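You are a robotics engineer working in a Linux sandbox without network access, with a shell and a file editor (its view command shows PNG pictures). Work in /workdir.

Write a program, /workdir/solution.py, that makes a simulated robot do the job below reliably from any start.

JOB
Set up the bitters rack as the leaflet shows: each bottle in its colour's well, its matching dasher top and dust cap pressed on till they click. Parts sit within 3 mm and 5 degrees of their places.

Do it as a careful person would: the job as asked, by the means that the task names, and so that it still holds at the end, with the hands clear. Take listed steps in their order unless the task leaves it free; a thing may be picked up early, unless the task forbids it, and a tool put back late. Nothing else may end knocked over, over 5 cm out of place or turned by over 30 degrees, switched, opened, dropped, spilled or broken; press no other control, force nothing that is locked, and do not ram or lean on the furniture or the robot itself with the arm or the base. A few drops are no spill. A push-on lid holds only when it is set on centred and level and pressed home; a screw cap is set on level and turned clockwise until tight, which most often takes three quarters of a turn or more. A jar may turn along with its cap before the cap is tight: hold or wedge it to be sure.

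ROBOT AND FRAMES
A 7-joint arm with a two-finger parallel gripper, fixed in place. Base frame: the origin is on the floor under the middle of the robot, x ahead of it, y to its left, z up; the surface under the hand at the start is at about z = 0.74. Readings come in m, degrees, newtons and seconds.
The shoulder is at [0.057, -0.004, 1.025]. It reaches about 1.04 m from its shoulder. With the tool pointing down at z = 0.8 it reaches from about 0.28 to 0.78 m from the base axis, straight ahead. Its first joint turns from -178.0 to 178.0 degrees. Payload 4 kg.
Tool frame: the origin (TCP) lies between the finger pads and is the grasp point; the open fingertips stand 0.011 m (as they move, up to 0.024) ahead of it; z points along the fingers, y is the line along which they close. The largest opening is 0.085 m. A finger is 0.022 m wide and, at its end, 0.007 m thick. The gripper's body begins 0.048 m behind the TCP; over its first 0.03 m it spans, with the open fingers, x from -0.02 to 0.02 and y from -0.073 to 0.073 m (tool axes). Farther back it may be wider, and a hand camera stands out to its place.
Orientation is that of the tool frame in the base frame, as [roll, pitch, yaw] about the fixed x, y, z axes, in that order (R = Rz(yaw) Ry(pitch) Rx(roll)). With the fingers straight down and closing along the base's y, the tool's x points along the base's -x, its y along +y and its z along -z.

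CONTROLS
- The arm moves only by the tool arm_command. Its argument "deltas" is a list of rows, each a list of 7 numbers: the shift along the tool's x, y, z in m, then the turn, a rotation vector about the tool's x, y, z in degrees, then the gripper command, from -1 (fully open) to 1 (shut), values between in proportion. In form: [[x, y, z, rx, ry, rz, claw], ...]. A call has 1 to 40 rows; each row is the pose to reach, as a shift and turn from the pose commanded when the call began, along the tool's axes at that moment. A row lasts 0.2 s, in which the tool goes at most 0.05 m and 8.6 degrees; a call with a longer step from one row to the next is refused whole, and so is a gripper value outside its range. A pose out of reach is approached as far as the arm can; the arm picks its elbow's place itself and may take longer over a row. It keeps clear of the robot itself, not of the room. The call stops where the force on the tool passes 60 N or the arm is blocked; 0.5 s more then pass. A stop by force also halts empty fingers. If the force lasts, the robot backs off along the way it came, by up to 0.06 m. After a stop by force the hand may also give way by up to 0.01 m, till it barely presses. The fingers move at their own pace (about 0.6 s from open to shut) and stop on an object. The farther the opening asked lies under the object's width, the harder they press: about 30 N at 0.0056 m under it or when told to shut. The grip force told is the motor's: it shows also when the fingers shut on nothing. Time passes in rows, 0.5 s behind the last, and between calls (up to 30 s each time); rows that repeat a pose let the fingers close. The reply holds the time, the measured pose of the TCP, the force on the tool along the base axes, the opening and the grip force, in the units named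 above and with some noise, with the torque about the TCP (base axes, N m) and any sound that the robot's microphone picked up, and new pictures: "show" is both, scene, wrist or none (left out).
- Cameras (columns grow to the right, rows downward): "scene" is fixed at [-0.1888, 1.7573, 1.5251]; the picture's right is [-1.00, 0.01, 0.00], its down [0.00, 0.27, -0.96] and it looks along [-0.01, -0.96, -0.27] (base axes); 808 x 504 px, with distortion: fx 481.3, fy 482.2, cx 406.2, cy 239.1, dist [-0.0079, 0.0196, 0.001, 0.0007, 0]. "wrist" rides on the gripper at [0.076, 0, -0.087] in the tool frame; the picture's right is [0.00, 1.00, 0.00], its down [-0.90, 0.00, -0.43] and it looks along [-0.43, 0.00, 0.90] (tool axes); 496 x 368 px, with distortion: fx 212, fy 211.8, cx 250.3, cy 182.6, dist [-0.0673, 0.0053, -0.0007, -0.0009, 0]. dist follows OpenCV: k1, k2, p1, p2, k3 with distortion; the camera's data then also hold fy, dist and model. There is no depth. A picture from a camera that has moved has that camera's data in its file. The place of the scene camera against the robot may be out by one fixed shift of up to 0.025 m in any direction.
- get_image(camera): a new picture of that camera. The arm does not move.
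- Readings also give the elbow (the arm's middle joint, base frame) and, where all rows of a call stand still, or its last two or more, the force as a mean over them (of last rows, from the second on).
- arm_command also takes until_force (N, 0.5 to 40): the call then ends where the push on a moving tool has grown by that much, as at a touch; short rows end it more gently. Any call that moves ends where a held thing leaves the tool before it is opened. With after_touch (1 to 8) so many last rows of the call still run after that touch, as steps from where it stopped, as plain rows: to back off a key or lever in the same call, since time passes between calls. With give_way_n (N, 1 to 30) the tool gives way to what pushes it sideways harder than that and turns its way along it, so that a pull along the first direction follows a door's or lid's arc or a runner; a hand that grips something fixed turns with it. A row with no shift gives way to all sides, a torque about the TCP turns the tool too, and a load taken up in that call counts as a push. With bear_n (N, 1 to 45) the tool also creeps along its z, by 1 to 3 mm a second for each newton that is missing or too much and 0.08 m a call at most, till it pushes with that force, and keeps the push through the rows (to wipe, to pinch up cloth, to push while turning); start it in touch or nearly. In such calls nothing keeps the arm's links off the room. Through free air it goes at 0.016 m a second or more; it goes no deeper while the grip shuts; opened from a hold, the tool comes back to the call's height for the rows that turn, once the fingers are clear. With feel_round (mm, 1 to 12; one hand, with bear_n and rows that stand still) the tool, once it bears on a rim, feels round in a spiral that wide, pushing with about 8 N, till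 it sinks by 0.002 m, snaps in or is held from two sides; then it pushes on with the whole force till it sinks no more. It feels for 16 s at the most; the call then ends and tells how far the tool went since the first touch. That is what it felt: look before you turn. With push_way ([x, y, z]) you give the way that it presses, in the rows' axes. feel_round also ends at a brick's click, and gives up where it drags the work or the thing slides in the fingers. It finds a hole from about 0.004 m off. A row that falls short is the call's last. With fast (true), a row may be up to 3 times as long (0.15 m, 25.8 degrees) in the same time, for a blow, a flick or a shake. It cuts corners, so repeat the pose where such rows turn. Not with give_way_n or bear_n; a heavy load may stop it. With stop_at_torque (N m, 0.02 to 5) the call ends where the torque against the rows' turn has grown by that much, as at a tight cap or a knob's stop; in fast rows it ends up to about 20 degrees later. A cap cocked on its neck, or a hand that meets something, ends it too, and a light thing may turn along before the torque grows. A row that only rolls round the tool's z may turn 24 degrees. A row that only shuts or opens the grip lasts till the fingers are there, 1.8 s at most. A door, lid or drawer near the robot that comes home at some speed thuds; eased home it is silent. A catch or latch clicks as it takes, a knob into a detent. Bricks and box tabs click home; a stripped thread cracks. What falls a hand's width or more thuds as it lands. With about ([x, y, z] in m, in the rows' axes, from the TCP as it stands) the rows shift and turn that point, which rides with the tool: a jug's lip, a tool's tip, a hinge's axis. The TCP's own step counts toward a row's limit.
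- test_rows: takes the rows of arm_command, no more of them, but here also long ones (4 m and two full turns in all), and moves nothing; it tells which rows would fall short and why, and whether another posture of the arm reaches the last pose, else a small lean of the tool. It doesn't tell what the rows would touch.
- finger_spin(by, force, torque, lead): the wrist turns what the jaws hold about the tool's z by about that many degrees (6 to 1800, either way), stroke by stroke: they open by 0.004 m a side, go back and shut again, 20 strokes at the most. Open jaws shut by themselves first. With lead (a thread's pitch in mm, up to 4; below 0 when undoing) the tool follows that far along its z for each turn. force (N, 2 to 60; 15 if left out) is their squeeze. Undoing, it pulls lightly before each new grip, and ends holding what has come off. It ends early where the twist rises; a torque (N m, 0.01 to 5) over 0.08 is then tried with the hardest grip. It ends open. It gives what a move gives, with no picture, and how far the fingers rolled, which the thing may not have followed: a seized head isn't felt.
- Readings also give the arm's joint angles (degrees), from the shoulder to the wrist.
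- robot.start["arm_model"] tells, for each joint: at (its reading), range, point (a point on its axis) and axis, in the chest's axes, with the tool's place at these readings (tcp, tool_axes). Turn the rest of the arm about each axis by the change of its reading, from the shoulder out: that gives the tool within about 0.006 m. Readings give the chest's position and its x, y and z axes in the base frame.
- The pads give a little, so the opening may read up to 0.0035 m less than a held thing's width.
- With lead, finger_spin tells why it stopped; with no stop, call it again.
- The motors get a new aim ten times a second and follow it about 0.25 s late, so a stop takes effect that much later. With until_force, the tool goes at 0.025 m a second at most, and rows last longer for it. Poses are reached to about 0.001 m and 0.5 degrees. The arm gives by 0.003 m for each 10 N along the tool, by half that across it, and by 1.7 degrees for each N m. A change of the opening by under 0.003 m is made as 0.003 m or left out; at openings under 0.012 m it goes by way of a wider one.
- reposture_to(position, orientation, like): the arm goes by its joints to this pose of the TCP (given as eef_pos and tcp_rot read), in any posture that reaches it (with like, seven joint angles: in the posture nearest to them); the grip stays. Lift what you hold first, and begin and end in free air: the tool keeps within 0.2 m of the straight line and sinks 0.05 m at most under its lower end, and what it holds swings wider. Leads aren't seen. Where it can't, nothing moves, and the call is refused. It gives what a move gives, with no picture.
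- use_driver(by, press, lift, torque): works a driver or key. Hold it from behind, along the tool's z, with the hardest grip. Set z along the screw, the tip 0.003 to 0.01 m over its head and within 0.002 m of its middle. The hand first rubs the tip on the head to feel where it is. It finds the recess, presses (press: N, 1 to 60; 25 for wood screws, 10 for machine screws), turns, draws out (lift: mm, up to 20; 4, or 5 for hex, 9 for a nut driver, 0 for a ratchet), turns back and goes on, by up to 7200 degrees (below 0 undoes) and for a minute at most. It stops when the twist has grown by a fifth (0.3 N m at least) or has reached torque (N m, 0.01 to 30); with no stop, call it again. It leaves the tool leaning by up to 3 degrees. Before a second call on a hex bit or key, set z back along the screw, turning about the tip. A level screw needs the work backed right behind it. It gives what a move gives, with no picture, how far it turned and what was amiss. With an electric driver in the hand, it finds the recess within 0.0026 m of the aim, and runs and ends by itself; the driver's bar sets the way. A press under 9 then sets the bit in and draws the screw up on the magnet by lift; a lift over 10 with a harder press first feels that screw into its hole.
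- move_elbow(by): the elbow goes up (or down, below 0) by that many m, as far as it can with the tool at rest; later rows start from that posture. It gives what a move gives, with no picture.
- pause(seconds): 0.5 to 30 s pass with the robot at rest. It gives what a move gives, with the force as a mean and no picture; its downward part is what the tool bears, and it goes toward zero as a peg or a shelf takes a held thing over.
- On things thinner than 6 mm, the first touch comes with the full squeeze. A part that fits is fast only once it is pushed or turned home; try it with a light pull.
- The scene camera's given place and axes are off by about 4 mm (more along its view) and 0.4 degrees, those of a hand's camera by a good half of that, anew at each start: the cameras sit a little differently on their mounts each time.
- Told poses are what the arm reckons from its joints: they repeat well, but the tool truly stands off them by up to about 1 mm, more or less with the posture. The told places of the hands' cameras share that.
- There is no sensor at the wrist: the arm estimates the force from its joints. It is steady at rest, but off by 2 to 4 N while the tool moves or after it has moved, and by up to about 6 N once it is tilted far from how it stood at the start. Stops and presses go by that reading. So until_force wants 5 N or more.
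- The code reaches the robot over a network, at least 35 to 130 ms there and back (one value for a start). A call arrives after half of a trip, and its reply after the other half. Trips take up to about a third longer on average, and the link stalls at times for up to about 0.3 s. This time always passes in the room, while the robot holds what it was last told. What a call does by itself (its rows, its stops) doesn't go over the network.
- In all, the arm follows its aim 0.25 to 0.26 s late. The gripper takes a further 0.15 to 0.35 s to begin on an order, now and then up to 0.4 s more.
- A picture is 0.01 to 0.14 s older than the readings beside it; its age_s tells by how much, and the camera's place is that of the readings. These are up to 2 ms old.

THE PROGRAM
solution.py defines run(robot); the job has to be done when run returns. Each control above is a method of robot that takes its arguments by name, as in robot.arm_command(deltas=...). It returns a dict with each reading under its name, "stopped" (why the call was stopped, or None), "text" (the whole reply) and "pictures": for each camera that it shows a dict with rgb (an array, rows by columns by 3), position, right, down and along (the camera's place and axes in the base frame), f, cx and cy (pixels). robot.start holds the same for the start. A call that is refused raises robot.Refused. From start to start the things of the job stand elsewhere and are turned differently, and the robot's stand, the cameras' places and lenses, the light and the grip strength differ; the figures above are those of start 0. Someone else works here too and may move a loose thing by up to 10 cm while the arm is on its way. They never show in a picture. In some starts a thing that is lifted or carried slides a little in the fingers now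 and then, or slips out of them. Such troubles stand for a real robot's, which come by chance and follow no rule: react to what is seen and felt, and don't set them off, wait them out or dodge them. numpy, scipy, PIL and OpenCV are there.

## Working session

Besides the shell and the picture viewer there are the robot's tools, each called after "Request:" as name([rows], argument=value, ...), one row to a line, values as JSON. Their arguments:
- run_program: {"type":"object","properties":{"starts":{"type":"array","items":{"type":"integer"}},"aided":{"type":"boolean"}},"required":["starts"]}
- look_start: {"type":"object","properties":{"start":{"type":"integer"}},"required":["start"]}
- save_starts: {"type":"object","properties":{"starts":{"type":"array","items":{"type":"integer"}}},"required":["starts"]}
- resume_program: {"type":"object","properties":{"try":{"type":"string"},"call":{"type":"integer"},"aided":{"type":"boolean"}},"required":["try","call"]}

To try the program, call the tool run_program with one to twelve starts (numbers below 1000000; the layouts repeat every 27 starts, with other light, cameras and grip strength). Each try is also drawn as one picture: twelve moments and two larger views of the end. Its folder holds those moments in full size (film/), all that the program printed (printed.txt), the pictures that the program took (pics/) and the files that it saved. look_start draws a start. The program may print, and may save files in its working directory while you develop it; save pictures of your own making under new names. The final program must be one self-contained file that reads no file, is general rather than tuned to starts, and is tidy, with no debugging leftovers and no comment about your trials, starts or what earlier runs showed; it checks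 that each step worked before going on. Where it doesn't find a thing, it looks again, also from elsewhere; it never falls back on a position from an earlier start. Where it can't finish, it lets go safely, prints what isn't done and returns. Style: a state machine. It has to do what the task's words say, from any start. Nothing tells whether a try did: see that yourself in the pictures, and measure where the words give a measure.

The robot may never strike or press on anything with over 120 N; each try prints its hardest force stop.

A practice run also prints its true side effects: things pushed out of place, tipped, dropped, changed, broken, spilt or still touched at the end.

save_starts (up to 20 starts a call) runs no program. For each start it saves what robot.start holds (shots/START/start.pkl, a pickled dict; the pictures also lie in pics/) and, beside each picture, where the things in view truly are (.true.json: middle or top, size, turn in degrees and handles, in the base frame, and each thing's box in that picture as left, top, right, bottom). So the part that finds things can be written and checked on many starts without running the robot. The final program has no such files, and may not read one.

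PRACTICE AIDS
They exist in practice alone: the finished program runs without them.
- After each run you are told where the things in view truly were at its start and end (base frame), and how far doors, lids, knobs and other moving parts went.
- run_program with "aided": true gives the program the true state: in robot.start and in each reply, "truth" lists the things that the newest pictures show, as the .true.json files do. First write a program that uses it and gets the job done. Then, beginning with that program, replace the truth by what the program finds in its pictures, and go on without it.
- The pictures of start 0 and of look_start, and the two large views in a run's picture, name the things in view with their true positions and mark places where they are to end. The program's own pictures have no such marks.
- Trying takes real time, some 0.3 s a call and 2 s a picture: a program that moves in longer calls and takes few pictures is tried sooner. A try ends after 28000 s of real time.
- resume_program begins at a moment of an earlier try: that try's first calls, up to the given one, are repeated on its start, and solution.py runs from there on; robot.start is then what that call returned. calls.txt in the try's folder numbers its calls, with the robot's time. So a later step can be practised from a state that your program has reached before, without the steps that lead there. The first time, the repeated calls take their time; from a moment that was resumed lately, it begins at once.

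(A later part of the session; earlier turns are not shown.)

Request:
run_program(starts=[0,1,2,3,4,5,6,7,8,9,10,15], aided=true)

```text
start 0: the program crashed; ended at 0 s after 1 calls; force stops 0; side effects: none; picture: runs/009_start0/film.png
truly, at the start (base frame, m): bitters bottle middle [0.711, 0.316, 0.804], turned 166.0 degrees; bitters bottle middle [0.582, 0.14, 0.804], turned -46.0 degrees; bitters bottle middle [0.605, 0.244, 0.804], turned -120.0 degrees; bitters bottle middle [0.488, -0.022, 0.804], turned 160.0 degrees; dasher top middle [0.464, -0.331, 0.756], turned 44.0 degrees; dust cap middle [0.581, -0.313, 0.777], turned -95.0 degrees; dasher top middle [0.486, -0.267, 0.753], turned 5.0 degrees; dust cap middle [0.576, -0.361, 0.777], turned -95.0 degrees; dasher top middle [0.751, -0.214, 0.753], turned -175.0 degrees; dust cap middle [0.572, -0.409, 0.777], turned -95.0 degrees; dasher top middle [0.549, -0.133, 0.753], turned 113.0 degrees; dust cap middle [0.585, -0.265, 0.777], turned -95.0 degrees; drying block middle [0.609, -0.34, 0.756], turned -95.0 degrees
truly, at the end (base frame, m): bitters bottle middle [0.711, 0.316, 0.804], turned 166.0 degrees; bitters bottle middle [0.582, 0.14, 0.804], turned -46.0 degrees; bitters bottle middle [0.605, 0.244, 0.804], turned -120.0 degrees; bitters bottle middle [0.488, -0.022, 0.804], turned 160.0 degrees; dasher top middle [0.464, -0.331, 0.756], turned 44.0 degrees; dust cap middle [0.581, -0.313, 0.777], turned -95.0 degrees; dasher top middle [0.486, -0.267, 0.753], turned 5.0 degrees; dust cap middle [0.576, -0.361, 0.777], turned -95.0 degrees; dasher top middle [0.751, -0.214, 0.753], turned -175.0 degrees; dust cap middle [0.572, -0.409, 0.777], turned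 -95.0 degrees; dasher top middle [0.549, -0.133, 0.753], turned 113.0 degrees; dust cap middle [0.585, -0.265, 0.777], turned -95.0 degrees; drying block middle [0.609, -0.34, 0.756], turned -95.0 degrees
Traceback (most recent call last):
  File "solution.py", line 118, in run
    if i==0: a.jump(p,R); o=a.snap('s0')
             ~~~~~~^^^^^
  File "solution.py", line 97, in jump
    o=s.take(s.r.reposture_to(position=[float(x) for x in p],orientation=Rot.from_matrix(R).as_euler('xyz',degrees=True).tolist(),like=[float(x) for x in like]))
             ~~~~~~~~~~~~~~~~^^^^^^^^^^^^^^^^^^^^^^^^^^^^^^^^^^^^^^^^^^^^^^^^^^^^^^^^^^^^^^^^^^^^^^^^^^^^^^^^^^^^^^^^^^^^^^^^^^^^^^^^^^^^^^^^^^^^^^^^^^^^^^^^^^^
Refused: it found no way there; nothing moved

start 1: the program crashed; ended at 0 s after 1 calls; force stops 0; side effects: none; picture: runs/009_start1/film.png
truly, at the start (base frame, m): bitters bottle middle [0.527, 0.008, 0.804], turned -28.0 degrees; bitters bottle middle [0.701, 0.055, 0.804], turned -19.0 degrees; bitters bottle middle [0.812, 0.276, 0.804], turned 21.0 degrees; bitters bottle middle [0.539, 0.24, 0.804], turned 127.0 degrees; dasher top middle [0.435, -0.028, 0.756], turned 137.0 degrees; dust cap middle [0.572, -0.263, 0.777], turned -86.0 degrees; dasher top middle [0.437, -0.296, 0.753], turned -140.0 degrees; dust cap middle [0.575, -0.311, 0.777], turned -86.0 degrees; dasher top middle [0.513, -0.439, 0.753], turned -4.0 degrees; dust cap middle [0.578, -0.359, 0.777], turned -86.0 degrees; dasher top middle [0.54, -0.134, 0.753], turned -96.0 degrees; dust cap middle [0.569, -0.215, 0.777], turned -86.0 degrees; drying block middle [0.604, -0.285, 0.756], turned -86.0 degrees; leaflet middle [0.829, -0.331, 0.873], turned -77.0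 degrees
truly, at the end (base frame, m): bitters bottle middle [0.527, 0.008, 0.804], turned -28.0 degrees; bitters bottle middle [0.701, 0.055, 0.804], turned -19.0 degrees; bitters bottle middle [0.812, 0.276, 0.804], turned 21.0 degrees; bitters bottle middle [0.539, 0.24, 0.804], turned 127.0 degrees; dasher top middle [0.435, -0.028, 0.756], turned 137.0 degrees; dust cap middle [0.572, -0.263, 0.777], turned -86.0 degrees; dasher top middle [0.437, -0.296, 0.753], turned -140.0 degrees; dust cap middle [0.575, -0.311, 0.777], turned -86.0 degrees; dasher top middle [0.513, -0.439, 0.753], turned -4.0 degrees; dust cap middle [0.578, -0.359, 0.777], turned -86.0 degrees; dasher top middle [0.54, -0.134, 0.753], turned -96.0 degrees; dust cap middle [0.569, -0.215, 0.777], turned -86.0 degrees; drying block middle [0.604, -0.285, 0.756], turned -86.0 degrees; leaflet middle [0.829, -0.331, 0.873], turned -77.0 degrees
Traceback (most recent call last):
  File "solution.py", line 118, in run
    if i==0: a.jump(p,R); o=a.snap('s0')
             ~~~~~~^^^^^
  File "solution.py", line 97, in jump
    o=s.take(s.r.reposture_to(position=[float(x) for x in p],orientation=Rot.from_matrix(R).as_euler('xyz',degrees=True).tolist(),like=[float(x) for x in like]))
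             ~~~~~~~~~~~~~~~~^^^^^^^^^^^^^^^^^^^^^^^^^^^^^^^^^^^^^^^^^^^^^^^^^^^^^^^^^^^^^^^^^^^^^^^^^^^^^^^^^^^^^^^^^^^^^^^^^^^^^^^^^^^^^^^^^^^^^^^^^^^^^^^^^^^
Refused: it found no way there; nothing moved

start 2: the program ran to its end; ended at 29 s after 11 calls; force stops 0; side effects: none; picture: runs/009_start2/film.png
truly, at the start (base frame, m): bitters bottle middle [0.863, 0.284, 0.804], turned -61.0 degrees; bitters bottle middle [0.639, 0.211, 0.804], turned 105.0 degrees; bitters bottle middle [0.763, 0.066, 0.804], turned -117.0 degrees; bitters bottle middle [0.632, 0.143, 0.804], turned -177.0 degrees; dasher top middle [0.612, -0.191, 0.753], turned -82.0 degrees
truly, at the end (base frame, m): bitters bottle middle [0.863, 0.284, 0.804], turned -61.0 degrees; bitters bottle middle [0.639, 0.211, 0.804], turned 105.0 degrees; bitters bottle middle [0.763, 0.066, 0.804], turned -117.0 degrees; bitters bottle middle [0.632, 0.143, 0.804], turned -177.0 degrees; dasher top middle [0.612, -0.191, 0.753], turned -82.0 degrees
jump [0.2657, 0.2451, 1.02] [51.0, -13.0, 1.0, 128.0, 0.0, 40.0, 0.0] [0.2658, 0.2448, 1.0201] [179.9, -24.9, 50.1] F [-0.5, 0.5, 1.1] T [-0.07, -0.08, -0.06] w 0.0853 0.1 None [48, -13, -1, 128, -1, 40, 1] t 8.0 
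go [0.3607, 0.1094, 1.02] [0.3603, 0.1096, 1.019] [-180.0, -25.1, 20.1] F [-1.3, -0.6, 0.0] T [-0.1, -0.08, 0.09] w 0.0853 0.1 None [32, -14, 10, 129, 5, 40, -5] t 10.9 {'mean force': [-0.95, -1.25, -0.06]}
go [0.3751, -0.0556, 1.02] [0.374, -0.0557, 1.0199] [-179.8, -24.9, -10.2] F [-1.3, -1.3, 0.0] T [0.28, -0.04, 0.13] w 0.0853 0.1 None [18, -15, 21, 129, 12, 41, -14] t 12.9 {'mean force': [-1.42, -1.74, -0.05]}
go [0.3051, -0.2057, 1.02] [0.3057, -0.2053, 1.0201] [179.9, -25.0, -39.9] F [-1.3, -2.5, -0.9] T [0.36, -0.1, 0.14] w 0.0853 0.0 None [2, -17, 31, 129, 20, 42, -22] t 14.9 {'mean force': [-1.68, -2.66, -0.76]}
go [0.1694, -0.3007, 1.02] [0.1689, -0.301, 1.0193] [-179.6, -25.1, -70.4] F [-1.8, -1.7, -0.4] T [0.15, -0.33, 0.13] w 0.0853 0.0 None [-15, -20, 39, 130, 27, 44, -31] t 16.9 {'mean force': [-2.63, -1.73, -0.42]}
go [0.33, -0.4677, 1.03] [0.3309, -0.4671, 1.0291] [179.9, -19.8, -59.8] F [-1.6, 0.4, -0.4] T [-0.1, -0.18, 0.09] w 0.0853 0.0 None [-24, 25, 54, 91, -28, 56, 24] t 19.6 {'mean force': [-1.96, 0.22, -0.32]}
go [0.5023, -0.3097, 1.03] [0.5022, -0.3097, 1.0297] [179.8, -20.0, -34.8] F [-1.4, -0.9, 0.1] T [0.21, -0.16, 0.06] w 0.0853 0.1 None [-4, 22, 45, 91, -23, 54, 20] t 22.2 {'mean force': [-1.1, -0.54, -0.18]}
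go [0.5918, -0.0938, 1.03] [0.5926, -0.0941, 1.0304] [-179.8, -20.1, -10.3] F [-1.0, -0.7, -0.9] T [0.07, -0.28, 0.1] w 0.0853 0.0 None [16, 21, 38, 91, -19, 53, 16] t 24.6 {'mean force': [-0.87, -0.5, -0.89]}
go [0.5816, 0.1398, 1.03] [0.5811, 0.1401, 1.0291] [-179.9, -19.8, 14.9] F [0.3, -0.7, -0.6] T [-0.01, 0.05, 0.09] w 0.0853 0.2 None [36, 20, 29, 91, -15, 52, 12] t 27.0 {'mean force': [0.29, -0.71, -0.41]}
go [0.4737, 0.3471, 1.03] [0.4731, 0.3466, 1.0302] [179.9, -19.9, 40.1] F [-0.3, -2.3, -0.4] T [0.26, -0.03, 0.14] w 0.0853 0.0 None [55, 19, 20, 91, -10, 52, 8] t 29.4 {'mean force': [-0.59, -1.59, -0.54]}

start 3: the program ran to its end; ended at 29 s after 11 calls; force stops 0; side effects: none; picture: runs/009_start3/film.png
truly, at the start (base frame, m): bitters bottle middle [0.631, 0.419, 0.804], turned -17.0 degrees; bitters bottle middle [0.583, 0.115, 0.804], turned -45.0 degrees; bitters bottle middle [0.472, 0.132, 0.804], turned 13.0 degrees; bitters bottle middle [0.818, 0.125, 0.804], turned -14.0 degrees; dasher top middle [0.43, -0.136, 0.756], turned -52.0 degrees; dasher top middle [0.609, -0.161, 0.753], turned 24.0 degrees; dust cap middle [0.606, -0.271, 0.777], turned -86.0 degrees
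truly, at the end (base frame, m): bitters bottle middle [0.631, 0.419, 0.804], turned -17.0 degrees; bitters bottle middle [0.583, 0.115, 0.804], turned -45.0 degrees; bitters bottle middle [0.472, 0.132, 0.804], turned 13.0 degrees; bitters bottle middle [0.818, 0.125, 0.804], turned -14.0 degrees; dasher top middle [0.43, -0.136, 0.756], turned -52.0 degrees; dasher top middle [0.738, 0.007, 0.753], turned 105.0 degrees; dasher top middle [0.609, -0.161, 0.753], turned 24.0 degrees; dust cap middle [0.606, -0.271, 0.777], turned -86.0 degrees
jump [0.2657, 0.2451, 1.02] [51.0, -13.0, 1.0, 128.0, 0.0, 40.0, 0.0] [0.2656, 0.2453, 1.0198] [179.7, -25.0, 50.0] F [1.5, -0.7, 3.1] T [-0.01, 0.32, 0.14] w 0.0853 0.0 None [48, -13, -2, 128, 0, 40, 1] t 7.8 
go [0.3607, 0.1094, 1.02] [0.3606, 0.1088, 1.0193] [-179.7, -24.9, 20.0] F [1.5, -1.6, 2.8] T [0.13, 0.32, 0.12] w 0.0853 0.0 None [32, -14, 10, 129, 4, 40, -4] t 10.8 {'mean force': [1.65, -1.6, 2.6]}
go [0.3751, -0.0556, 1.02] [0.3748, -0.0547, 1.02] [179.9, -25.2, -10.0] F [2.2, 0.1, 1.3] T [-0.08, 0.37, 0.01] w 0.0853 0.1 None [17, -15, 20, 129, 12, 40, -14] t 12.8 {'mean force': [2.1, -0.6, 1.42]}
go [0.3051, -0.2057, 1.02] [0.3052, -0.2061, 1.0204] [179.9, -24.8, -40.1] F [2.5, 1.0, 1.1] T [-0.06, 0.41, -0.25] w 0.0853 0.1 None [2, -17, 31, 129, 20, 43, -22] t 14.9 {'mean force': [2.16, 0.27, 1.24]}
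go [0.1694, -0.3007, 1.02] [0.1689, -0.3004, 1.0202] [179.9, -24.9, -69.7] F [1.2, 2.4, 0.9] T [-0.13, 0.27, -0.22] w 0.0853 0.1 None [-14, -20, 40, 129, 28, 45, -31] t 16.9 {'mean force': [0.84, 1.87, 0.7]}
go [0.33, -0.4677, 1.03] [0.3305, -0.4689, 1.0296] [180.0, -20.1, -60.2] F [2.6, 1.0, 0.3] T [-0.07, 0.38, -0.28] w 0.0853 0.0 None [-24, 25, 54, 91, -29, 56, 24] t 19.6 {'mean force': [2.82, 0.91, 0.32]}
go [0.5023, -0.3097, 1.03] [0.502, -0.3094, 1.0317] [-179.8, -20.0, -35.1] F [2.4, 0.9, 1.4] T [-0.14, 0.33, -0.22] w 0.0853 0.0 None [-3, 23, 47, 91, -24, 55, 20] t 22.0 {'mean force': [2.44, 0.71, 1.08]}
go [0.5918, -0.0938, 1.03] [0.5919, -0.094, 1.0288] [-180.0, -20.0, -10.1] F [1.4, 1.5, 1.4] T [-0.18, 0.16, 0.0] w 0.0853 0.1 None [17, 21, 39, 91, -20, 53, 16] t 24.4 {'mean force': [2.02, 1.03, 1.26]}
go [0.5816, 0.1398, 1.03] [0.5802, 0.1402, 1.0301] [179.8, -20.2, 15.3] F [1.8, 0.2, 1.5] T [0.0, 0.28, 0.06] w 0.0853 0.1 None [37, 20, 30, 91, -14, 52, 12] t 26.9 {'mean force': [2.04, 0.45, 1.63]}
go [0.4737, 0.3471, 1.03] [0.4747, 0.3474, 1.0301] [-180.0, -19.9, 40.0] F [1.5, -0.6, 1.7] T [0.07, 0.06, 0.03] w 0.0853 0.1 None [55, 19, 21, 90, -10, 52, 9] t 29.3 {'mean force': [1.27, -0.44, 1.75]}

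start 4: the program ran to its end; ended at 30 s after 11 calls; force stops 0; side effects: none; picture: runs/009_start4/film.png
truly, at the start (base frame, m): bitters bottle middle [0.467, 0.222, 0.804], turned 17.0 degrees; bitters bottle middle [0.694, 0.305, 0.804], turned -77.0 degrees; bitters bottle middle [0.555, 0.289, 0.804], turned 60.0 degrees; bitters bottle middle [0.629, 0.392, 0.804], turned 93.0 degrees; dasher top middle [0.429, -0.475, 0.755], turned -74.0 degrees; dust cap middle [0.592, -0.312, 0.777], turned -85.0 degrees; dasher top middle [0.45, -0.101, 0.753], turned -29.0 degrees; dust cap middle [0.596, -0.36, 0.777], turned -85.0 degrees; dasher top middle [0.554, -0.174, 0.753], turned 143.0 degrees; dust cap middle [0.601, -0.407, 0.777], turned -85.0 degrees; dasher top middle [0.324, -0.269, 0.753], turned -53.0 degrees; dust cap middle [0.588, -0.264, 0.777], turned -85.0 degrees; drying block middle [0.624, -0.333, 0.756], turned -85.0 degrees; leaflet middle [0.855, -0.24, 0.873], turned -81.0 degrees
truly, at the end (base frame, m): bitters bottle middle [0.467, 0.222, 0.804], turned 17.0 degrees; bitters bottle middle [0.694, 0.305, 0.804], turned -77.0 degrees; bitters bottle middle [0.555, 0.289, 0.804], turned 60.0 degrees; bitters bottle middle [0.629, 0.392, 0.804], turned 93.0 degrees; dust cap middle [0.588, -0.264, 0.777], turned -85.0 degrees
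jump [0.2657, 0.2451, 1.02] [50.0, -13.0, 1.0, 128.0, 0.0, 40.0, 0.0] [0.2656, 0.2455, 1.0205] [179.9, -25.1, 50.0] F [2.0, 0.4, 0.0] T [0.02, 0.11, -0.01] w 0.0853 0.0 None [49, -13, -1, 128, 0, 40, 1] t 8.4 
go [0.3607, 0.1094, 1.02] [0.3606, 0.1086, 1.019] [179.8, -24.7, 20.1] F [0.2, -0.4, -0.2] T [0.11, -0.03, -0.07] w 0.0853 0.0 None [33, -13, 10, 128, 6, 40, -6] t 11.4 {'mean force': [0.42, -0.91, -0.36]}
go [0.3751, -0.0556, 1.02] [0.3747, -0.0556, 1.02] [-179.6, -25.2, -10.0] F [0.5, 0.4, -1.4] T [-0.21, -0.11, -0.18] w 0.0853 0.1 None [19, -15, 22, 129, 12, 40, -13] t 13.4 {'mean force': [0.36, -0.11, -1.19]}
go [0.3051, -0.2057, 1.02] [0.3048, -0.205, 1.0203] [180.0, -24.8, -40.0] F [-1.2, -1.2, -0.2] T [0.1, -0.19, 0.0] w 0.0853 0.1 None [2, -17, 31, 129, 19, 42, -22] t 15.4 {'mean force': [-1.4, -1.65, -0.2]}
go [0.1694, -0.3007, 1.02] [0.1694, -0.3004, 1.0208] [179.7, -25.0, -69.9] F [-2.3, 0.3, -0.1] T [-0.03, -0.36, 0.07] w 0.0853 0.1 None [-15, -20, 39, 129, 28, 45, -32] t 17.4 {'mean force': [-2.58, -0.12, -0.22]}
go [0.33, -0.4677, 1.03] [0.3301, -0.4674, 1.0304] [-179.9, -20.4, -60.2] F [-1.1, -0.2, -0.9] T [0.04, -0.21, 0.12] w 0.0853 0.1 None [-25, 23, 51, 92, -26, 55, 22] t 20.1 {'mean force': [-0.74, -0.7, -0.76]}
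go [0.5023, -0.3097, 1.03] [0.502, -0.3101, 1.0307] [179.9, -20.0, -34.9] F [-1.1, -0.4, -0.4] T [0.06, -0.29, -0.02] w 0.0853 0.1 None [-5, 22, 43, 91, -22, 54, 19] t 22.5 {'mean force': [-0.71, -0.47, -0.52]}
go [0.5918, -0.0938, 1.03] [0.5916, -0.0937, 1.0312] [-179.7, -20.0, -10.2] F [-1.6, -1.5, -0.2] T [0.14, -0.38, 0.07] w 0.0853 0.1 None [14, 20, 35, 91, -18, 53, 15] t 24.9 {'mean force': [-1.42, -1.08, -0.17]}
go [0.5816, 0.1398, 1.03] [0.582, 0.1398, 1.0299] [180.0, -20.0, 15.0] F [-1.3, -0.8, 0.1] T [0.01, -0.25, -0.13] w 0.0853 0.0 None [34, 20, 26, 91, -13, 52, 11] t 27.3 {'mean force': [-1.17, -0.18, 0.03]}
go [0.4737, 0.3471, 1.03] [0.4727, 0.3469, 1.0297] [179.9, -20.2, 40.0] F [0.4, 0.3, -0.3] T [-0.07, -0.13, -0.1] w 0.0853 0.0 None [51, 19, 15, 91, -7, 51, 6] t 29.6 {'mean force': [0.37, 0.42, -0.35]}

start 5: the program ran to its end; ended at 29 s after 11 calls; force stops 0; side effects: none; picture: runs/009_start5/film.png
truly, at the start (base frame, m): bitters bottle middle [0.859, 0.202, 0.804], turned 48.0 degrees; bitters bottle middle [0.68, 0.409, 0.804], turned 48.0 degrees; bitters bottle middle [0.536, 0.09, 0.804], turned -55.0 degrees; bitters bottle middle [0.549, 0.168, 0.804], turned 85.0 degrees; dasher top middle [0.743, -0.181, 0.756], turned 168.0 degrees; dust cap middle [0.59, -0.276, 0.777], turned -90.0 degrees; dasher top middle [0.508, -0.152, 0.753], turned 95.0 degrees; dust cap middle [0.59, -0.324, 0.777], turned -90.0 degrees; dasher top middle [0.495, -0.23, 0.753], turned -126.0 degrees; dust cap middle [0.59, -0.228, 0.777], turned -90.0 degrees
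truly, at the end (base frame, m): bitters bottle middle [0.859, 0.202, 0.804], turned 48.0 degrees; bitters bottle middle [0.68, 0.409, 0.804], turned 48.0 degrees; bitters bottle middle [0.536, 0.09, 0.804], turned -55.0 degrees; bitters bottle middle [0.549, 0.168, 0.804], turned 85.0 degrees; dust cap middle [0.59, -0.276, 0.777], turned -90.0 degrees; dasher top middle [0.495, -0.23, 0.753], turned -126.0 degrees; dust cap middle [0.59, -0.228, 0.777], turned -90.0 degrees
jump [0.2657, 0.2451, 1.02] [51.0, -13.0, 1.0, 128.0, 0.0, 40.0, 0.0] [0.2655, 0.2453, 1.0202] [179.6, -25.1, 50.3] F [-0.8, -1.1, 0.2] T [0.02, 0.1, -0.23] w 0.0853 0.0 None [47, -13, -2, 128, -1, 40, 1] t 7.9 
go [0.3607, 0.1094, 1.02] [0.3601, 0.1083, 1.0187] [-179.7, -24.5, 19.8] F [-1.8, -1.4, -0.5] T [0.06, -0.09, 0.05] w 0.0853 0.0 None [33, -13, 11, 128, 5, 40, -5] t 10.8 {'mean force': [-1.32, -1.33, -0.48]}
go [0.3751, -0.0556, 1.02] [0.3751, -0.0551, 1.0202] [-179.9, -25.2, -9.9] F [-0.7, 0.3, -0.3] T [-0.23, -0.04, 0.01] w 0.0853 0.1 None [17, -15, 20, 129, 12, 40, -13] t 12.8 {'mean force': [-0.8, -0.23, -0.1]}
go [0.3051, -0.2057, 1.02] [0.3043, -0.2057, 1.0198] [179.9, -24.9, -40.2] F [-0.3, 0.8, 1.5] T [-0.06, 0.03, -0.02] w 0.0853 0.1 None [2, -17, 31, 129, 20, 42, -22] t 14.8 {'mean force': [-0.55, 0.49, 1.02]}
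go [0.1694, -0.3007, 1.02] [0.1696, -0.3002, 1.0201] [180.0, -25.2, -70.1] F [-0.8, 2.5, -1.2] T [-0.5, -0.21, -0.06] w 0.0853 0.0 None [-15, -20, 39, 130, 28, 45, -32] t 16.8 {'mean force': [-1.56, 1.69, -0.85]}
go [0.33, -0.4677, 1.03] [0.3312, -0.4675, 1.029] [-179.7, -19.8, -60.0] F [-1.2, -0.6, -0.3] T [-0.09, -0.28, 0.05] w 0.0853 0.1 None [-23, 25, 55, 91, -30, 57, 25] t 19.4 {'mean force': [-0.87, -0.14, 0.11]}
go [0.5023, -0.3097, 1.03] [0.5016, -0.3092, 1.03] [179.9, -20.0, -35.0] F [-0.6, -0.6, 0.2] T [0.02, 0.13, 0.04] w 0.0853 0.1 None [-3, 22, 46, 91, -24, 54, 20] t 21.8 {'mean force': [-0.69, -0.32, 0.11]}
go [0.5918, -0.0938, 1.03] [0.5917, -0.0934, 1.0297] [179.8, -20.1, -9.9] F [-0.3, 0.0, 0.9] T [-0.23, 0.13, -0.07] w 0.0853 0.0 None [17, 21, 38, 91, -19, 53, 16] t 24.2 {'mean force': [-0.42, -0.42, 0.54]}
go [0.5816, 0.1398, 1.03] [0.5813, 0.1393, 1.0308] [-179.9, -19.9, 14.7] F [-1.6, -1.2, 1.5] T [-0.15, 0.05, -0.11] w 0.0853 0.1 None [36, 20, 30, 91, -15, 53, 12] t 26.6 {'mean force': [-1.33, -0.77, 1.56]}
go [0.4737, 0.3471, 1.03] [0.473, 0.3466, 1.0305] [179.9, -20.0, 40.3] F [-0.7, -1.5, 0.7] T [-0.01, 0.18, -0.09] w 0.0853 0.2 None [55, 19, 21, 91, -10, 52, 9] t 28.9 {'mean force': [-0.84, -1.63, 0.27]}

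start 6: the program ran to its end; ended at 29 s after 11 calls; force stops 0; side effects: none; picture: runs/009_start6/film.png
truly, at the start (base frame, m): bitters bottle middle [0.425, 0.091, 0.804], turned -9.0 degrees; bitters bottle middle [0.506, 0.205, 0.804], turned -23.0 degrees; bitters bottle middle [0.801, 0.196, 0.804], turned 64.0 degrees; bitters bottle middle [0.633, 0.483, 0.804], turned 25.0 degrees; dasher top middle [0.622, -0.02, 0.756], turned -112.0 degrees; dust cap middle [0.473, -0.209, 0.777], turned -80.0 degrees; dasher top middle [0.478, -0.392, 0.753], turned -169.0 degrees; dust cap middle [0.481, -0.257, 0.777], turned -80.0 degrees; dasher top middle [0.655, -0.155, 0.753], turned 73.0 degrees; dust cap middle [0.49, -0.304, 0.777], turned -80.0 degrees; dasher top middle [0.58, -0.429, 0.753], turned 163.0 degrees; dust cap middle [0.464, -0.162, 0.777], turned -80.0 degrees; drying block middle [0.507, -0.228, 0.756], turned -80.0 degrees
truly, at the end (base frame, m): bitters bottle middle [0.425, 0.091, 0.804], turned -9.0 degrees; bitters bottle middle [0.506, 0.205, 0.804], turned -23.0 degrees; bitters bottle middle [0.801, 0.196, 0.804], turned 64.0 degrees; bitters bottle middle [0.633, 0.483, 0.804], turned 25.0 degrees; dasher top middle [0.622, -0.02, 0.756], turned -112.0 degrees; dasher top middle [0.478, -0.392, 0.753], turned -169.0 degrees; dasher top middle [0.655, -0.155, 0.753], turned 73.0 degrees; dasher top middle [0.58, -0.429, 0.753], turned 163.0 degrees
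jump [0.2657, 0.2451, 1.02] [51.0, -13.0, 1.0, 128.0, 0.0, 40.0, 0.0] [0.2658, 0.2453, 1.02] [179.9, -25.3, 50.1] F [0.6, -0.2, 0.0] T [0.14, 0.18, 0.15] w 0.0852 0.0 None [51, -13, 1, 129, 0, 39, 0] t 7.8 
go [0.3607, 0.1094, 1.02] [0.3604, 0.109, 1.0199] [-179.8, -24.6, 20.0] F [-0.3, 1.7, -0.5] T [-0.16, 0.03, -0.07] w 0.0852 0.0 None [35, -14, 12, 128, 6, 40, -6] t 10.7 {'mean force': [0.1, 1.09, -0.3]}
go [0.3751, -0.0556, 1.02] [0.3745, -0.0552, 1.0206] [179.9, -25.0, -10.0] F [-2.4, 1.9, -0.1] T [-0.23, -0.22, -0.15] w 0.0852 0.0 None [18, -15, 21, 129, 13, 41, -14] t 12.7 {'mean force': [-1.99, 1.26, -0.06]}
go [0.3051, -0.2057, 1.02] [0.305, -0.2062, 1.0204] [-179.9, -25.4, -40.0] F [0.3, 3.4, -0.9] T [-0.38, 0.07, -0.21] w 0.0852 0.2 None [1, -17, 31, 129, 19, 42, -22] t 14.7 {'mean force': [0.43, 2.79, -0.53]}
go [0.1694, -0.3007, 1.02] [0.1689, -0.2997, 1.0197] [180.0, -25.0, -69.9] F [0.6, 0.9, -0.8] T [-0.05, 0.2, -0.16] w 0.0852 0.1 None [-15, -20, 39, 129, 28, 45, -31] t 16.7 {'mean force': [0.39, 0.3, -0.89]}
go [0.33, -0.4677, 1.03] [0.33, -0.4685, 1.0293] [-180.0, -19.8, -60.3] F [-0.9, 1.2, -0.5] T [-0.01, -0.09, -0.05] w 0.0852 0.0 None [-24, 25, 54, 91, -29, 56, 24] t 19.3 {'mean force': [-0.8, 1.2, -0.35]}
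go [0.5023, -0.3097, 1.03] [0.5022, -0.31, 1.0296] [179.9, -19.9, -34.9] F [0.7, 0.7, 1.1] T [-0.05, 0.17, -0.19] w 0.0852 0.1 None [-4, 22, 45, 91, -23, 54, 20] t 21.7 {'mean force': [0.9, 0.89, 1.07]}
go [0.5918, -0.0938, 1.03] [0.5914, -0.0935, 1.0298] [179.7, -20.0, -10.1] F [-0.3, 2.2, -0.5] T [-0.22, 0.0, -0.09] w 0.0852 0.0 None [17, 21, 38, 91, -18, 53, 15] t 24.1 {'mean force': [-0.4, 2.3, -0.18]}
go [0.5816, 0.1398, 1.03] [0.5809, 0.14, 1.0313] [-179.7, -20.2, 15.1] F [1.7, 0.0, 0.5] T [0.06, 0.17, 0.09] w 0.0852 0.1 None [35, 20, 28, 91, -14, 52, 12] t 26.5 {'mean force': [1.62, 0.28, 0.57]}
go [0.4737, 0.3471, 1.03] [0.4735, 0.3469, 1.0296] [179.9, -19.9, 40.1] F [1.2, 1.5, -1.6] T [-0.11, 0.21, 0.0] w 0.0852 0.2 None [54, 19, 19, 90, -9, 52, 8] t 28.9 {'mean force': [0.69, 1.44, -1.35]}

start 7: the program ran to its end; ended at 30 s after 11 calls; force stops 0; side effects: none; picture: runs/009_start7/film.png
truly, at the start (base frame, m): bitters bottle middle [0.581, 0.084, 0.804], turned -101.0 degrees; bitters bottle middle [0.583, 0.195, 0.804], turned -167.0 degrees; bitters bottle middle [0.401, -0.152, 0.804], turned -18.0 degrees; bitters bottle middle [0.379, -0.057, 0.804], turned 163.0 degrees; dasher top middle [0.745, -0.077, 0.756], turned -95.0 degrees; dust cap middle [0.576, -0.463, 0.777], turned -101.0 degrees; dasher top middle [0.509, -0.333, 0.753], turned 20.0 degrees; dust cap middle [0.567, -0.51, 0.777], turned -101.0 degrees; dasher top middle [0.652, -0.351, 0.753], turned 44.0 degrees; dust cap middle [0.558, -0.557, 0.777], turned -101.0 degrees; dasher top middle [0.346, -0.539, 0.753], turned -171.0 degrees; dust cap middle [0.585, -0.415, 0.777], turned -101.0 degrees
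truly, at the end (base frame, m): bitters bottle middle [0.581, 0.084, 0.804], turned -101.0 degrees; bitters bottle middle [0.583, 0.195, 0.804], turned -167.0 degrees; bitters bottle middle [0.401, -0.152, 0.804], turned -18.0 degrees; bitters bottle middle [0.379, -0.057, 0.804], turned 163.0 degrees; dasher top middle [0.745, -0.077, 0.756], turned -95.0 degrees; dust cap middle [0.576, -0.463, 0.777], turned -101.0 degrees; dasher top middle [0.509, -0.333, 0.753], turned 20.0 degrees; dust cap middle [0.567, -0.51, 0.777], turned -101.0 degrees; dasher top middle [0.652, -0.351, 0.753], turned 44.0 degrees; dust cap middle [0.558, -0.557, 0.777], turned -101.0 degrees; dasher top middle [0.346, -0.539, 0.753], turned -171.0 degrees; dust cap middle [0.585, -0.415, 0.777], turned -101.0 degrees
jump [0.2657, 0.2451, 1.02] [51.0, -13.0, 1.0, 128.0, 0.0, 40.0, 0.0] [0.2661, 0.2451, 1.02] [179.8, -25.1, 50.3] F [0.4, -0.9, 1.2] T [0.11, 0.12, -0.19] w 0.0852 0.2 None [48, -13, -1, 128, -1, 40, 1] t 8.6 
go [0.3607, 0.1094, 1.02] [0.3602, 0.1088, 1.0197] [-180.0, -25.0, 19.8] F [-0.1, 1.0, 1.9] T [-0.27, 0.21, -0.37] w 0.0852 0.0 None [32, -14, 10, 129, 5, 40, -6] t 11.6 {'mean force': [0.25, 0.49, 1.79]}
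go [0.3751, -0.0556, 1.02] [0.3745, -0.0555, 1.0197] [-179.8, -24.9, -10.1] F [1.1, 0.2, 1.2] T [0.01, 0.37, -0.21] w 0.0852 0.1 None [18, -15, 22, 129, 12, 41, -14] t 13.6 {'mean force': [0.9, -0.27, 1.39]}
go [0.3051, -0.2057, 1.02] [0.3049, -0.206, 1.0199] [179.6, -24.9, -39.9] F [0.9, -0.1, 2.8] T [0.1, 0.33, -0.47] w 0.0852 0.1 None [1, -17, 30, 129, 19, 42, -22] t 15.6 {'mean force': [0.86, -0.65, 2.94]}
go [0.1694, -0.3007, 1.02] [0.1695, -0.3004, 1.0198] [-179.7, -24.9, -70.0] F [0.8, 0.3, 2.1] T [0.17, 0.16, -0.26] w 0.0852 0.1 None [-14, -20, 40, 129, 27, 45, -30] t 17.6 {'mean force': [0.41, 0.29, 1.69]}
go [0.33, -0.4677, 1.03] [0.3307, -0.4677, 1.03] [-179.8, -20.0, -60.0] F [1.2, 0.4, 2.0] T [-0.06, 0.24, -0.24] w 0.0852 0.1 None [-23, 25, 55, 91, -29, 56, 25] t 20.2 {'mean force': [1.73, 0.17, 2.42]}
go [0.5023, -0.3097, 1.03] [0.5019, -0.3098, 1.0293] [179.8, -19.9, -35.2] F [0.6, -0.4, 2.6] T [-0.18, 0.08, 0.01] w 0.0852 0.0 None [-3, 23, 46, 91, -24, 54, 20] t 22.6 {'mean force': [1.12, -0.12, 2.48]}
go [0.5918, -0.0938, 1.03] [0.5917, -0.0939, 1.0293] [-179.9, -20.1, -10.0] F [0.4, 1.2, 3.2] T [-0.3, 0.16, -0.29] w 0.0852 0.1 None [17, 21, 38, 91, -19, 53, 16] t 25.0 {'mean force': [0.84, 1.67, 3.2]}
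go [0.5816, 0.1398, 1.03] [0.5808, 0.1397, 1.0301] [179.9, -19.8, 15.2] F [-0.2, -0.6, 2.0] T [-0.1, 0.09, -0.27] w 0.0852 0.1 None [36, 20, 30, 91, -15, 53, 12] t 27.4 {'mean force': [-0.08, -0.25, 2.13]}
go [0.4737, 0.3471, 1.03] [0.474, 0.3472, 1.0295] [179.8, -19.9, 40.0] F [0.5, 0.1, 1.7] T [0.03, 0.13, -0.11] w 0.0852 0.1 None [55, 19, 21, 90, -10, 52, 9] t 29.8 {'mean force': [0.27, 0.78, 1.59]}

start 8: the program crashed; ended at 0 s after 1 calls; force stops 0; side effects: none; picture: runs/009_start8/film.png
truly, at the start (base frame, m): bitters bottle middle [0.78, 0.13, 0.804], turned 57.0 degrees; bitters bottle middle [0.499, 0.455, 0.804], turned -167.0 degrees; bitters bottle middle [0.532, 0.153, 0.804], turned -2.0 degrees; bitters bottle middle [0.708, 0.286, 0.804], turned 171.0 degrees; dasher top middle [0.569, 0.0, 0.755], turned -86.0 degrees; dust cap middle [0.479, -0.202, 0.777], turned -103.0 degrees; dasher top middle [0.41, 0.022, 0.753], turned -33.0 degrees; dust cap middle [0.469, -0.249, 0.777], turned -103.0 degrees; dasher top middle [0.621, -0.124, 0.753], turned -140.0 degrees; dust cap middle [0.458, -0.295, 0.777], turned -103.0 degrees; dasher top middle [0.634, -0.344, 0.753], turned 55.0 degrees; dust cap middle [0.49, -0.155, 0.777], turned -103.0 degrees; drying block middle [0.503, -0.232, 0.756], turned -103.0 degrees
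truly, at the end (base frame, m): bitters bottle middle [0.78, 0.13, 0.804], turned 57.0 degrees; bitters bottle middle [0.499, 0.455, 0.804], turned -167.0 degrees; bitters bottle middle [0.532, 0.153, 0.804], turned -2.0 degrees; bitters bottle middle [0.708, 0.286, 0.804], turned 171.0 degrees; dasher top middle [0.569, 0.0, 0.755], turned -86.0 degrees; dust cap middle [0.479, -0.202, 0.777], turned -103.0 degrees; dasher top middle [0.41, 0.022, 0.753], turned -33.0 degrees; dust cap middle [0.469, -0.249, 0.777], turned -103.0 degrees; dasher top middle [0.621, -0.124, 0.753], turned -140.0 degrees; dust cap middle [0.458, -0.295, 0.777], turned -103.0 degrees; dasher top middle [0.634, -0.344, 0.753], turned 55.0 degrees; dust cap middle [0.49, -0.155, 0.777], turned -103.0 degrees; drying block middle [0.503, -0.232, 0.756], turned -103.0 degrees
Traceback (most recent call last):
  File "solution.py", line 118, in run
    if i==0: a.jump(p,R); o=a.snap('s0')
             ~~~~~~^^^^^
  File "solution.py", line 97, in jump
    o=s.take(s.r.reposture_to(position=[float(x) for x in p],orientation=Rot.from_matrix(R).as_euler('xyz',degrees=True).tolist(),like=[float(x) for x in like]))
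             ~~~~~~~~~~~~~~~~^^^^^^^^^^^^^^^^^^^^^^^^^^^^^^^^^^^^^^^^^^^^^^^^^^^^^^^^^^^^^^^^^^^^^^^^^^^^^^^^^^^^^^^^^^^^^^^^^^^^^^^^^^^^^^^^^^^^^^^^^^^^^^^^^^^
Refused: it found no way there; nothing moved

start 9: the program ran to its end; ended at 30 s after 11 calls; force stops 0; side effects: none; picture: runs/009_start9/film.png
truly, at the start (base frame, m): bitters bottle middle [0.465, 0.163, 0.804], turned -32.0 degrees; bitters bottle middle [0.855, 0.395, 0.804], turned 103.0 degrees; bitters bottle middle [0.674, 0.273, 0.804], turned -76.0 degrees; bitters bottle middle [0.746, 0.163, 0.804], turned 164.0 degrees; dasher top middle [0.679, -0.45, 0.756], turned 5.0 degrees; dust cap middle [0.534, -0.21, 0.777], turned -70.0 degrees; dasher top middle [0.572, 0.154, 0.753], turned -163.0 degrees; dust cap middle [0.55, -0.255, 0.777], turned -70.0 degrees; dasher top middle [0.5, -0.008, 0.753], turned -155.0 degrees; dasher top middle [0.727, -0.195, 0.753], turned 60.0 degrees; dust cap middle [0.518, -0.165, 0.777], turned -70.0 degrees
truly, at the end (base frame, m): bitters bottle middle [0.465, 0.163, 0.804], turned -32.0 degrees; bitters bottle middle [0.855, 0.395, 0.804], turned 103.0 degrees; bitters bottle middle [0.674, 0.273, 0.804], turned -76.0 degrees; bitters bottle middle [0.746, 0.163, 0.804], turned 164.0 degrees; dasher top middle [0.679, -0.45, 0.756], turned 5.0 degrees; dasher top middle [0.572, 0.154, 0.753], turned -163.0 degrees; dasher top middle [0.5, -0.008, 0.753], turned -155.0 degrees; dust cap middle [0.566, -0.3, 0.777], turned -70.0 degrees
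jump [0.2657, 0.2451, 1.02] [51.0, -13.0, 1.0, 128.0, 0.0, 40.0, 0.0] [0.266, 0.2455, 1.02] [179.7, -25.0, 50.1] F [0.6, 0.0, 1.0] T [0.01, 0.1, 0.04] w 0.0851 0.0 None [46, -13, -3, 128, -1, 40, 1] t 7.9 
go [0.3607, 0.1094, 1.02] [0.3608, 0.109, 1.0198] [-179.7, -24.8, 20.1] F [-0.3, -0.9, -1.0] T [0.29, -0.06, -0.11] w 0.0851 0.0 None [33, -14, 11, 128, 5, 40, -5] t 11.0 {'mean force': [0.74, -0.67, -0.45]}
go [0.3751, -0.0556, 1.02] [0.3736, -0.0551, 1.0196] [179.9, -25.3, -10.2] F [1.2, 0.7, 1.4] T [-0.01, 0.2, -0.08] w 0.0851 0.1 None [16, -15, 20, 129, 12, 40, -14] t 13.1 {'mean force': [1.25, 0.14, 1.01]}
go [0.3051, -0.2057, 1.02] [0.3054, -0.2062, 1.02] [180.0, -24.6, -39.9] F [1.1, 0.5, -0.6] T [-0.17, 0.21, -0.12] w 0.0851 0.1 None [2, -17, 32, 129, 19, 42, -21] t 15.2 {'mean force': [0.56, 0.09, -0.52]}
go [0.1694, -0.3007, 1.02] [0.17, -0.3005, 1.0202] [-179.8, -25.1, -70.3] F [0.0, 0.4, 1.0] T [-0.02, -0.07, -0.16] w 0.0851 0.0 None [-14, -20, 39, 129, 28, 45, -32] t 17.2 {'mean force': [-0.14, 0.28, 0.48]}
go [0.33, -0.4677, 1.03] [0.3307, -0.467, 1.0297] [179.8, -20.2, -60.0] F [-1.5, 0.0, 1.5] T [0.0, -0.17, -0.11] w 0.0851 0.0 None [-23, 24, 54, 92, -28, 56, 23] t 20.0 {'mean force': [-0.51, -0.37, 1.64]}
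go [0.5023, -0.3097, 1.03] [0.5014, -0.3093, 1.0304] [180.0, -19.7, -34.9] F [-0.2, -1.1, 1.3] T [0.2, -0.07, -0.1] w 0.0851 0.0 None [-3, 23, 47, 91, -24, 55, 20] t 22.4 {'mean force': [0.27, -0.88, 0.9]}
go [0.5918, -0.0938, 1.03] [0.5909, -0.0935, 1.03] [-180.0, -20.0, -9.9] F [0.7, -1.4, 2.3] T [0.22, 0.09, -0.01] w 0.0851 0.1 None [17, 21, 38, 91, -19, 53, 16] t 24.9 {'mean force': [0.55, -0.63, 1.97]}
go [0.5816, 0.1398, 1.03] [0.5819, 0.1403, 1.0304] [179.9, -20.1, 15.2] F [-0.3, 0.5, 0.8] T [-0.07, -0.01, -0.06] w 0.0851 0.0 None [36, 20, 30, 91, -15, 52, 12] t 27.3 {'mean force': [0.17, 0.24, 0.6]}
go [0.4737, 0.3471, 1.03] [0.4742, 0.3466, 1.03] [179.8, -20.1, 39.6] F [0.5, 1.1, 1.9] T [-0.1, 0.22, -0.02] w 0.0851 0.1 None [55, 19, 20, 91, -10, 51, 8] t 29.7 {'mean force': [0.71, 1.04, 1.39]}

start 10: the program ran to its end; ended at 29 s after 11 calls; force stops 0; side effects: none; picture: runs/009_start10/film.png
truly, at the start (base frame, m): bitters bottle middle [0.854, -0.046, 0.804], turned 28.0 degrees; bitters bottle middle [0.567, 0.063, 0.804], turned 24.0 degrees; bitters bottle middle [0.842, 0.345, 0.804], turned 37.0 degrees; bitters bottle middle [0.703, 0.248, 0.804], turned 128.0 degrees; dasher top middle [0.662, -0.347, 0.756], turned -79.0 degrees; dust cap middle [0.52, -0.335, 0.777], turned -91.0 degrees; dust cap middle [0.519, -0.383, 0.777], turned -91.0 degrees; dasher top middle [0.569, -0.068, 0.753], turned -167.0 degrees; dust cap middle [0.517, -0.431, 0.777], turned -91.0 degrees; dasher top middle [0.556, -0.152, 0.753], turned -93.0 degrees; dust cap middle [0.521, -0.287, 0.777], turned -91.0 degrees
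truly, at the end (base frame, m): bitters bottle middle [0.854, -0.046, 0.804], turned 28.0 degrees; bitters bottle middle [0.567, 0.063, 0.804], turned 24.0 degrees; bitters bottle middle [0.842, 0.345, 0.804], turned 37.0 degrees; bitters bottle middle [0.703, 0.248, 0.804], turned 128.0 degrees; dasher top middle [0.777, -0.113, 0.753], turned 42.0 degrees; dasher top middle [0.569, -0.068, 0.753], turned -167.0 degrees
jump [0.2657, 0.2451, 1.02] [51.0, -13.0, 1.0, 128.0, 0.0, 40.0, 0.0] [0.2657, 0.2451, 1.0202] [179.9, -24.9, 50.2] F [0.6, 3.8, 2.6] T [-0.57, 0.27, 0.04] w 0.0852 0.1 None [48, -13, -1, 128, -1, 40, 1] t 8.2 
go [0.3607, 0.1094, 1.02] [0.36, 0.1091, 1.0191] [-179.9, -24.9, 19.6] F [-0.1, 3.8, 0.8] T [-0.66, 0.04, -0.12] w 0.0852 0.0 None [32, -14, 10, 129, 5, 40, -6] t 11.1 {'mean force': [-0.25, 3.07, 0.22]}
go [0.3751, -0.0556, 1.02] [0.3754, -0.0556, 1.0199] [-180.0, -25.2, -9.6] F [-0.2, 3.1, 1.6] T [-0.5, 0.24, -0.06] w 0.0852 0.0 None [18, -15, 22, 129, 12, 40, -13] t 13.1 {'mean force': [-0.46, 2.69, 1.74]}
go [0.3051, -0.2057, 1.02] [0.3052, -0.2056, 1.0198] [179.9, -24.9, -40.2] F [-0.5, 4.1, 0.2] T [-0.76, 0.13, -0.12] w 0.0852 0.1 None [3, -17, 31, 129, 20, 42, -23] t 15.1 {'mean force': [-0.66, 3.63, 0.03]}
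go [0.1694, -0.3007, 1.02] [0.1693, -0.3007, 1.0193] [179.9, -25.1, -70.0] F [0.3, 2.0, 0.8] T [-0.19, 0.34, -0.04] w 0.0852 0.0 None [-15, -20, 39, 130, 28, 45, -31] t 17.0 {'mean force': [-0.15, 1.93, 0.87]}
go [0.33, -0.4677, 1.03] [0.3305, -0.4675, 1.0299] [-179.8, -19.6, -59.9] F [-1.4, 4.9, 2.6] T [-0.68, 0.02, -0.1] w 0.0852 0.1 None [-23, 25, 55, 91, -29, 57, 25] t 19.7 {'mean force': [-1.16, 4.39, 1.97]}
go [0.5023, -0.3097, 1.03] [0.5028, -0.3093, 1.03] [179.9, -20.2, -35.0] F [-0.9, 4.0, 1.9] T [-0.73, -0.02, -0.1] w 0.0852 0.1 None [-3, 22, 46, 91, -24, 54, 20] t 22.1 {'mean force': [-0.83, 3.72, 1.81]}
go [0.5918, -0.0938, 1.03] [0.5917, -0.0943, 1.0298] [-180.0, -20.0, -9.9] F [0.2, 1.3, -0.2] T [-0.32, 0.07, -0.08] w 0.0852 0.1 None [17, 21, 38, 91, -19, 53, 16] t 24.5 {'mean force': [0.27, 1.66, -0.02]}
go [0.5816, 0.1398, 1.03] [0.582, 0.1399, 1.0304] [179.9, -20.2, 14.8] F [0.3, 1.9, 2.2] T [-0.43, 0.11, -0.01] w 0.0852 0.1 None [36, 20, 30, 91, -14, 52, 12] t 26.9 {'mean force': [0.23, 2.19, 2.09]}
go [0.4737, 0.3471, 1.03] [0.4734, 0.3471, 1.0307] [-179.9, -19.7, 40.1] F [-0.4, 1.5, 1.7] T [-0.3, -0.06, -0.03] w 0.0852 0.0 None [55, 19, 21, 90, -10, 52, 9] t 29.2 {'mean force': [-0.77, 1.95, 1.4]}

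start 15: the program ran to its end; ended at 27 s after 11 calls; force stops 0; side effects: none; picture: runs/009_start15/film.png
truly, at the start (base frame, m): bitters bottle middle [0.673, -0.277, 0.804], turned -27.0 degrees; bitters bottle middle [0.821, -0.178, 0.804], turned 19.0 degrees; bitters bottle middle [0.713, -0.179, 0.804], turned 28.0 degrees; bitters bottle middle [0.438, -0.293, 0.804], turned -166.0 degrees; dasher top middle [0.361, -0.462, 0.756], turned -56.0 degrees; dust cap middle [0.267, -0.669, 0.777], turned -141.0 degrees; dasher top middle [0.369, -0.613, 0.755], turned -111.0 degrees; dust cap middle [0.23, -0.699, 0.777], turned -141.0 degrees; dasher top middle [0.198, -0.326, 0.753], turned -63.0 degrees; dust cap middle [0.192, -0.729, 0.777], turned -141.0 degrees; dasher top middle [0.029, -0.691, 0.753], turned -174.0 degrees; dust cap middle [0.305, -0.64, 0.777], turned -141.0 degrees; drying block middle [0.267, -0.708, 0.756], turned -141.0 degrees
truly, at the end (base frame, m): bitters bottle middle [0.673, -0.277, 0.804], turned -27.0 degrees; bitters bottle middle [0.821, -0.178, 0.804], turned 19.0 degrees; bitters bottle middle [0.713, -0.179, 0.804], turned 28.0 degrees; bitters bottle middle [0.438, -0.293, 0.804], turned -166.0 degrees; dasher top middle [0.361, -0.462, 0.756], turned -56.0 degrees; dust cap middle [0.267, -0.669, 0.777], turned -141.0 degrees; dasher top middle [0.369, -0.613, 0.755], turned -111.0 degrees; dust cap middle [0.23, -0.699, 0.777], turned -141.0 degrees; dasher top middle [0.198, -0.326, 0.753], turned -63.0 degrees; dust cap middle [0.192, -0.729, 0.777], turned -141.0 degrees; dasher top middle [0.029, -0.691, 0.753], turned -174.0 degrees; dust cap middle [0.305, -0.64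, 0.777], turned -141.0 degrees; drying block middle [0.267, -0.708, 0.756], turned -141.0 degrees
jump [0.1694, -0.3007, 1.02] [-69.0, -13.0, 1.0, 128.0, 0.0, 40.0, 0.0] [0.1693, -0.3012, 1.0204] [179.9, -25.1, -70.0] F [0.1, 0.2, 0.2] T [0.0, -0.21, -0.03] w 0.0851 0.2 None [-69, -13, 1, 128, 0, 40, 0] t 6.0 
go [0.3051, -0.2057, 1.02] [0.3052, -0.2045, 1.02] [-179.9, -25.2, -40.0] F [0.2, -0.6, -0.1] T [0.0, -0.03, 0.02] w 0.0851 0.2 None [-52, -13, -9, 128, -6, 40, 6] t 9.0 {'mean force': [0.53, -0.37, 0.3]}
go [0.3751, -0.0556, 1.02] [0.3749, -0.0558, 1.0194] [-179.9, -25.0, -10.2] F [1.0, 1.7, 1.7] T [-0.24, 0.01, -0.07] w 0.0851 0.1 None [-36, -14, -19, 128, -11, 40, 13] t 11.0 {'mean force': [1.17, 2.11, 1.61]}
go [0.3607, 0.1094, 1.02] [0.3597, 0.1095, 1.0201] [-180.0, -24.9, 20.3] F [0.0, 1.6, 1.0] T [-0.33, -0.07, -0.15] w 0.0851 0.1 None [-21, -15, -30, 128, -18, 42, 22] t 13.0 {'mean force': [-0.22, 2.04, 1.23]}
go [0.2657, 0.2451, 1.02] [0.2661, 0.2455, 1.0202] [-179.9, -25.0, 49.7] F [1.4, 1.6, 1.2] T [-0.18, 0.19, 0.28] w 0.0851 0.2 None [-6, -18, -40, 127, -26, 45, 30] t 15.0 {'mean force': [0.98, 2.23, 1.12]}
go [0.4737, 0.3471, 1.03] [0.4737, 0.3467, 1.0297] [-179.8, -19.9, 40.1] F [1.9, 2.7, 0.9] T [-0.57, 0.11, 0.02] w 0.0851 0.0 None [8, 26, -47, 89, 26, 55, -21] t 17.7 {'mean force': [1.85, 2.88, 1.18]}
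go [0.5816, 0.1398, 1.03] [0.5816, 0.1403, 1.0315] [179.8, -19.9, 15.2] F [-0.4, 1.3, 3.9] T [-0.25, 0.03, -0.07] w 0.0851 0.1 None [-11, 23, -38, 89, 21, 54, -17] t 20.1 {'mean force': [-0.01, 1.03, 3.78]}
go [0.5918, -0.0938, 1.03] [0.5914, -0.0939, 1.0293] [-179.8, -20.3, -10.0] F [0.6, 1.8, 0.2] T [-0.4, -0.07, -0.13] w 0.0851 0.1 None [-32, 22, -31, 90, 16, 52, -13] t 22.6 {'mean force': [0.6, 1.34, 0.46]}
go [0.5023, -0.3097, 1.03] [0.5013, -0.3096, 1.0305] [179.9, -20.2, -34.8] F [-0.3, 1.4, 1.5] T [-0.02, 0.02, 0.0] w 0.0851 0.0 None [-51, 20, -22, 90, 11, 52, -9] t 25.0 {'mean force': [-0.26, 1.34, 1.43]}
go [0.33, -0.4677, 1.03] [0.3292, -0.4665, 1.03] [-179.9, -19.8, -60.2] F [0.4, 0.8, 0.9] T [-0.01, -0.01, -0.05] w 0.0851 0.0 None [-70, 20, -13, 90, 7, 52, -5] t 27.4 {'mean force': [0.11, 0.62, 1.19]}
```

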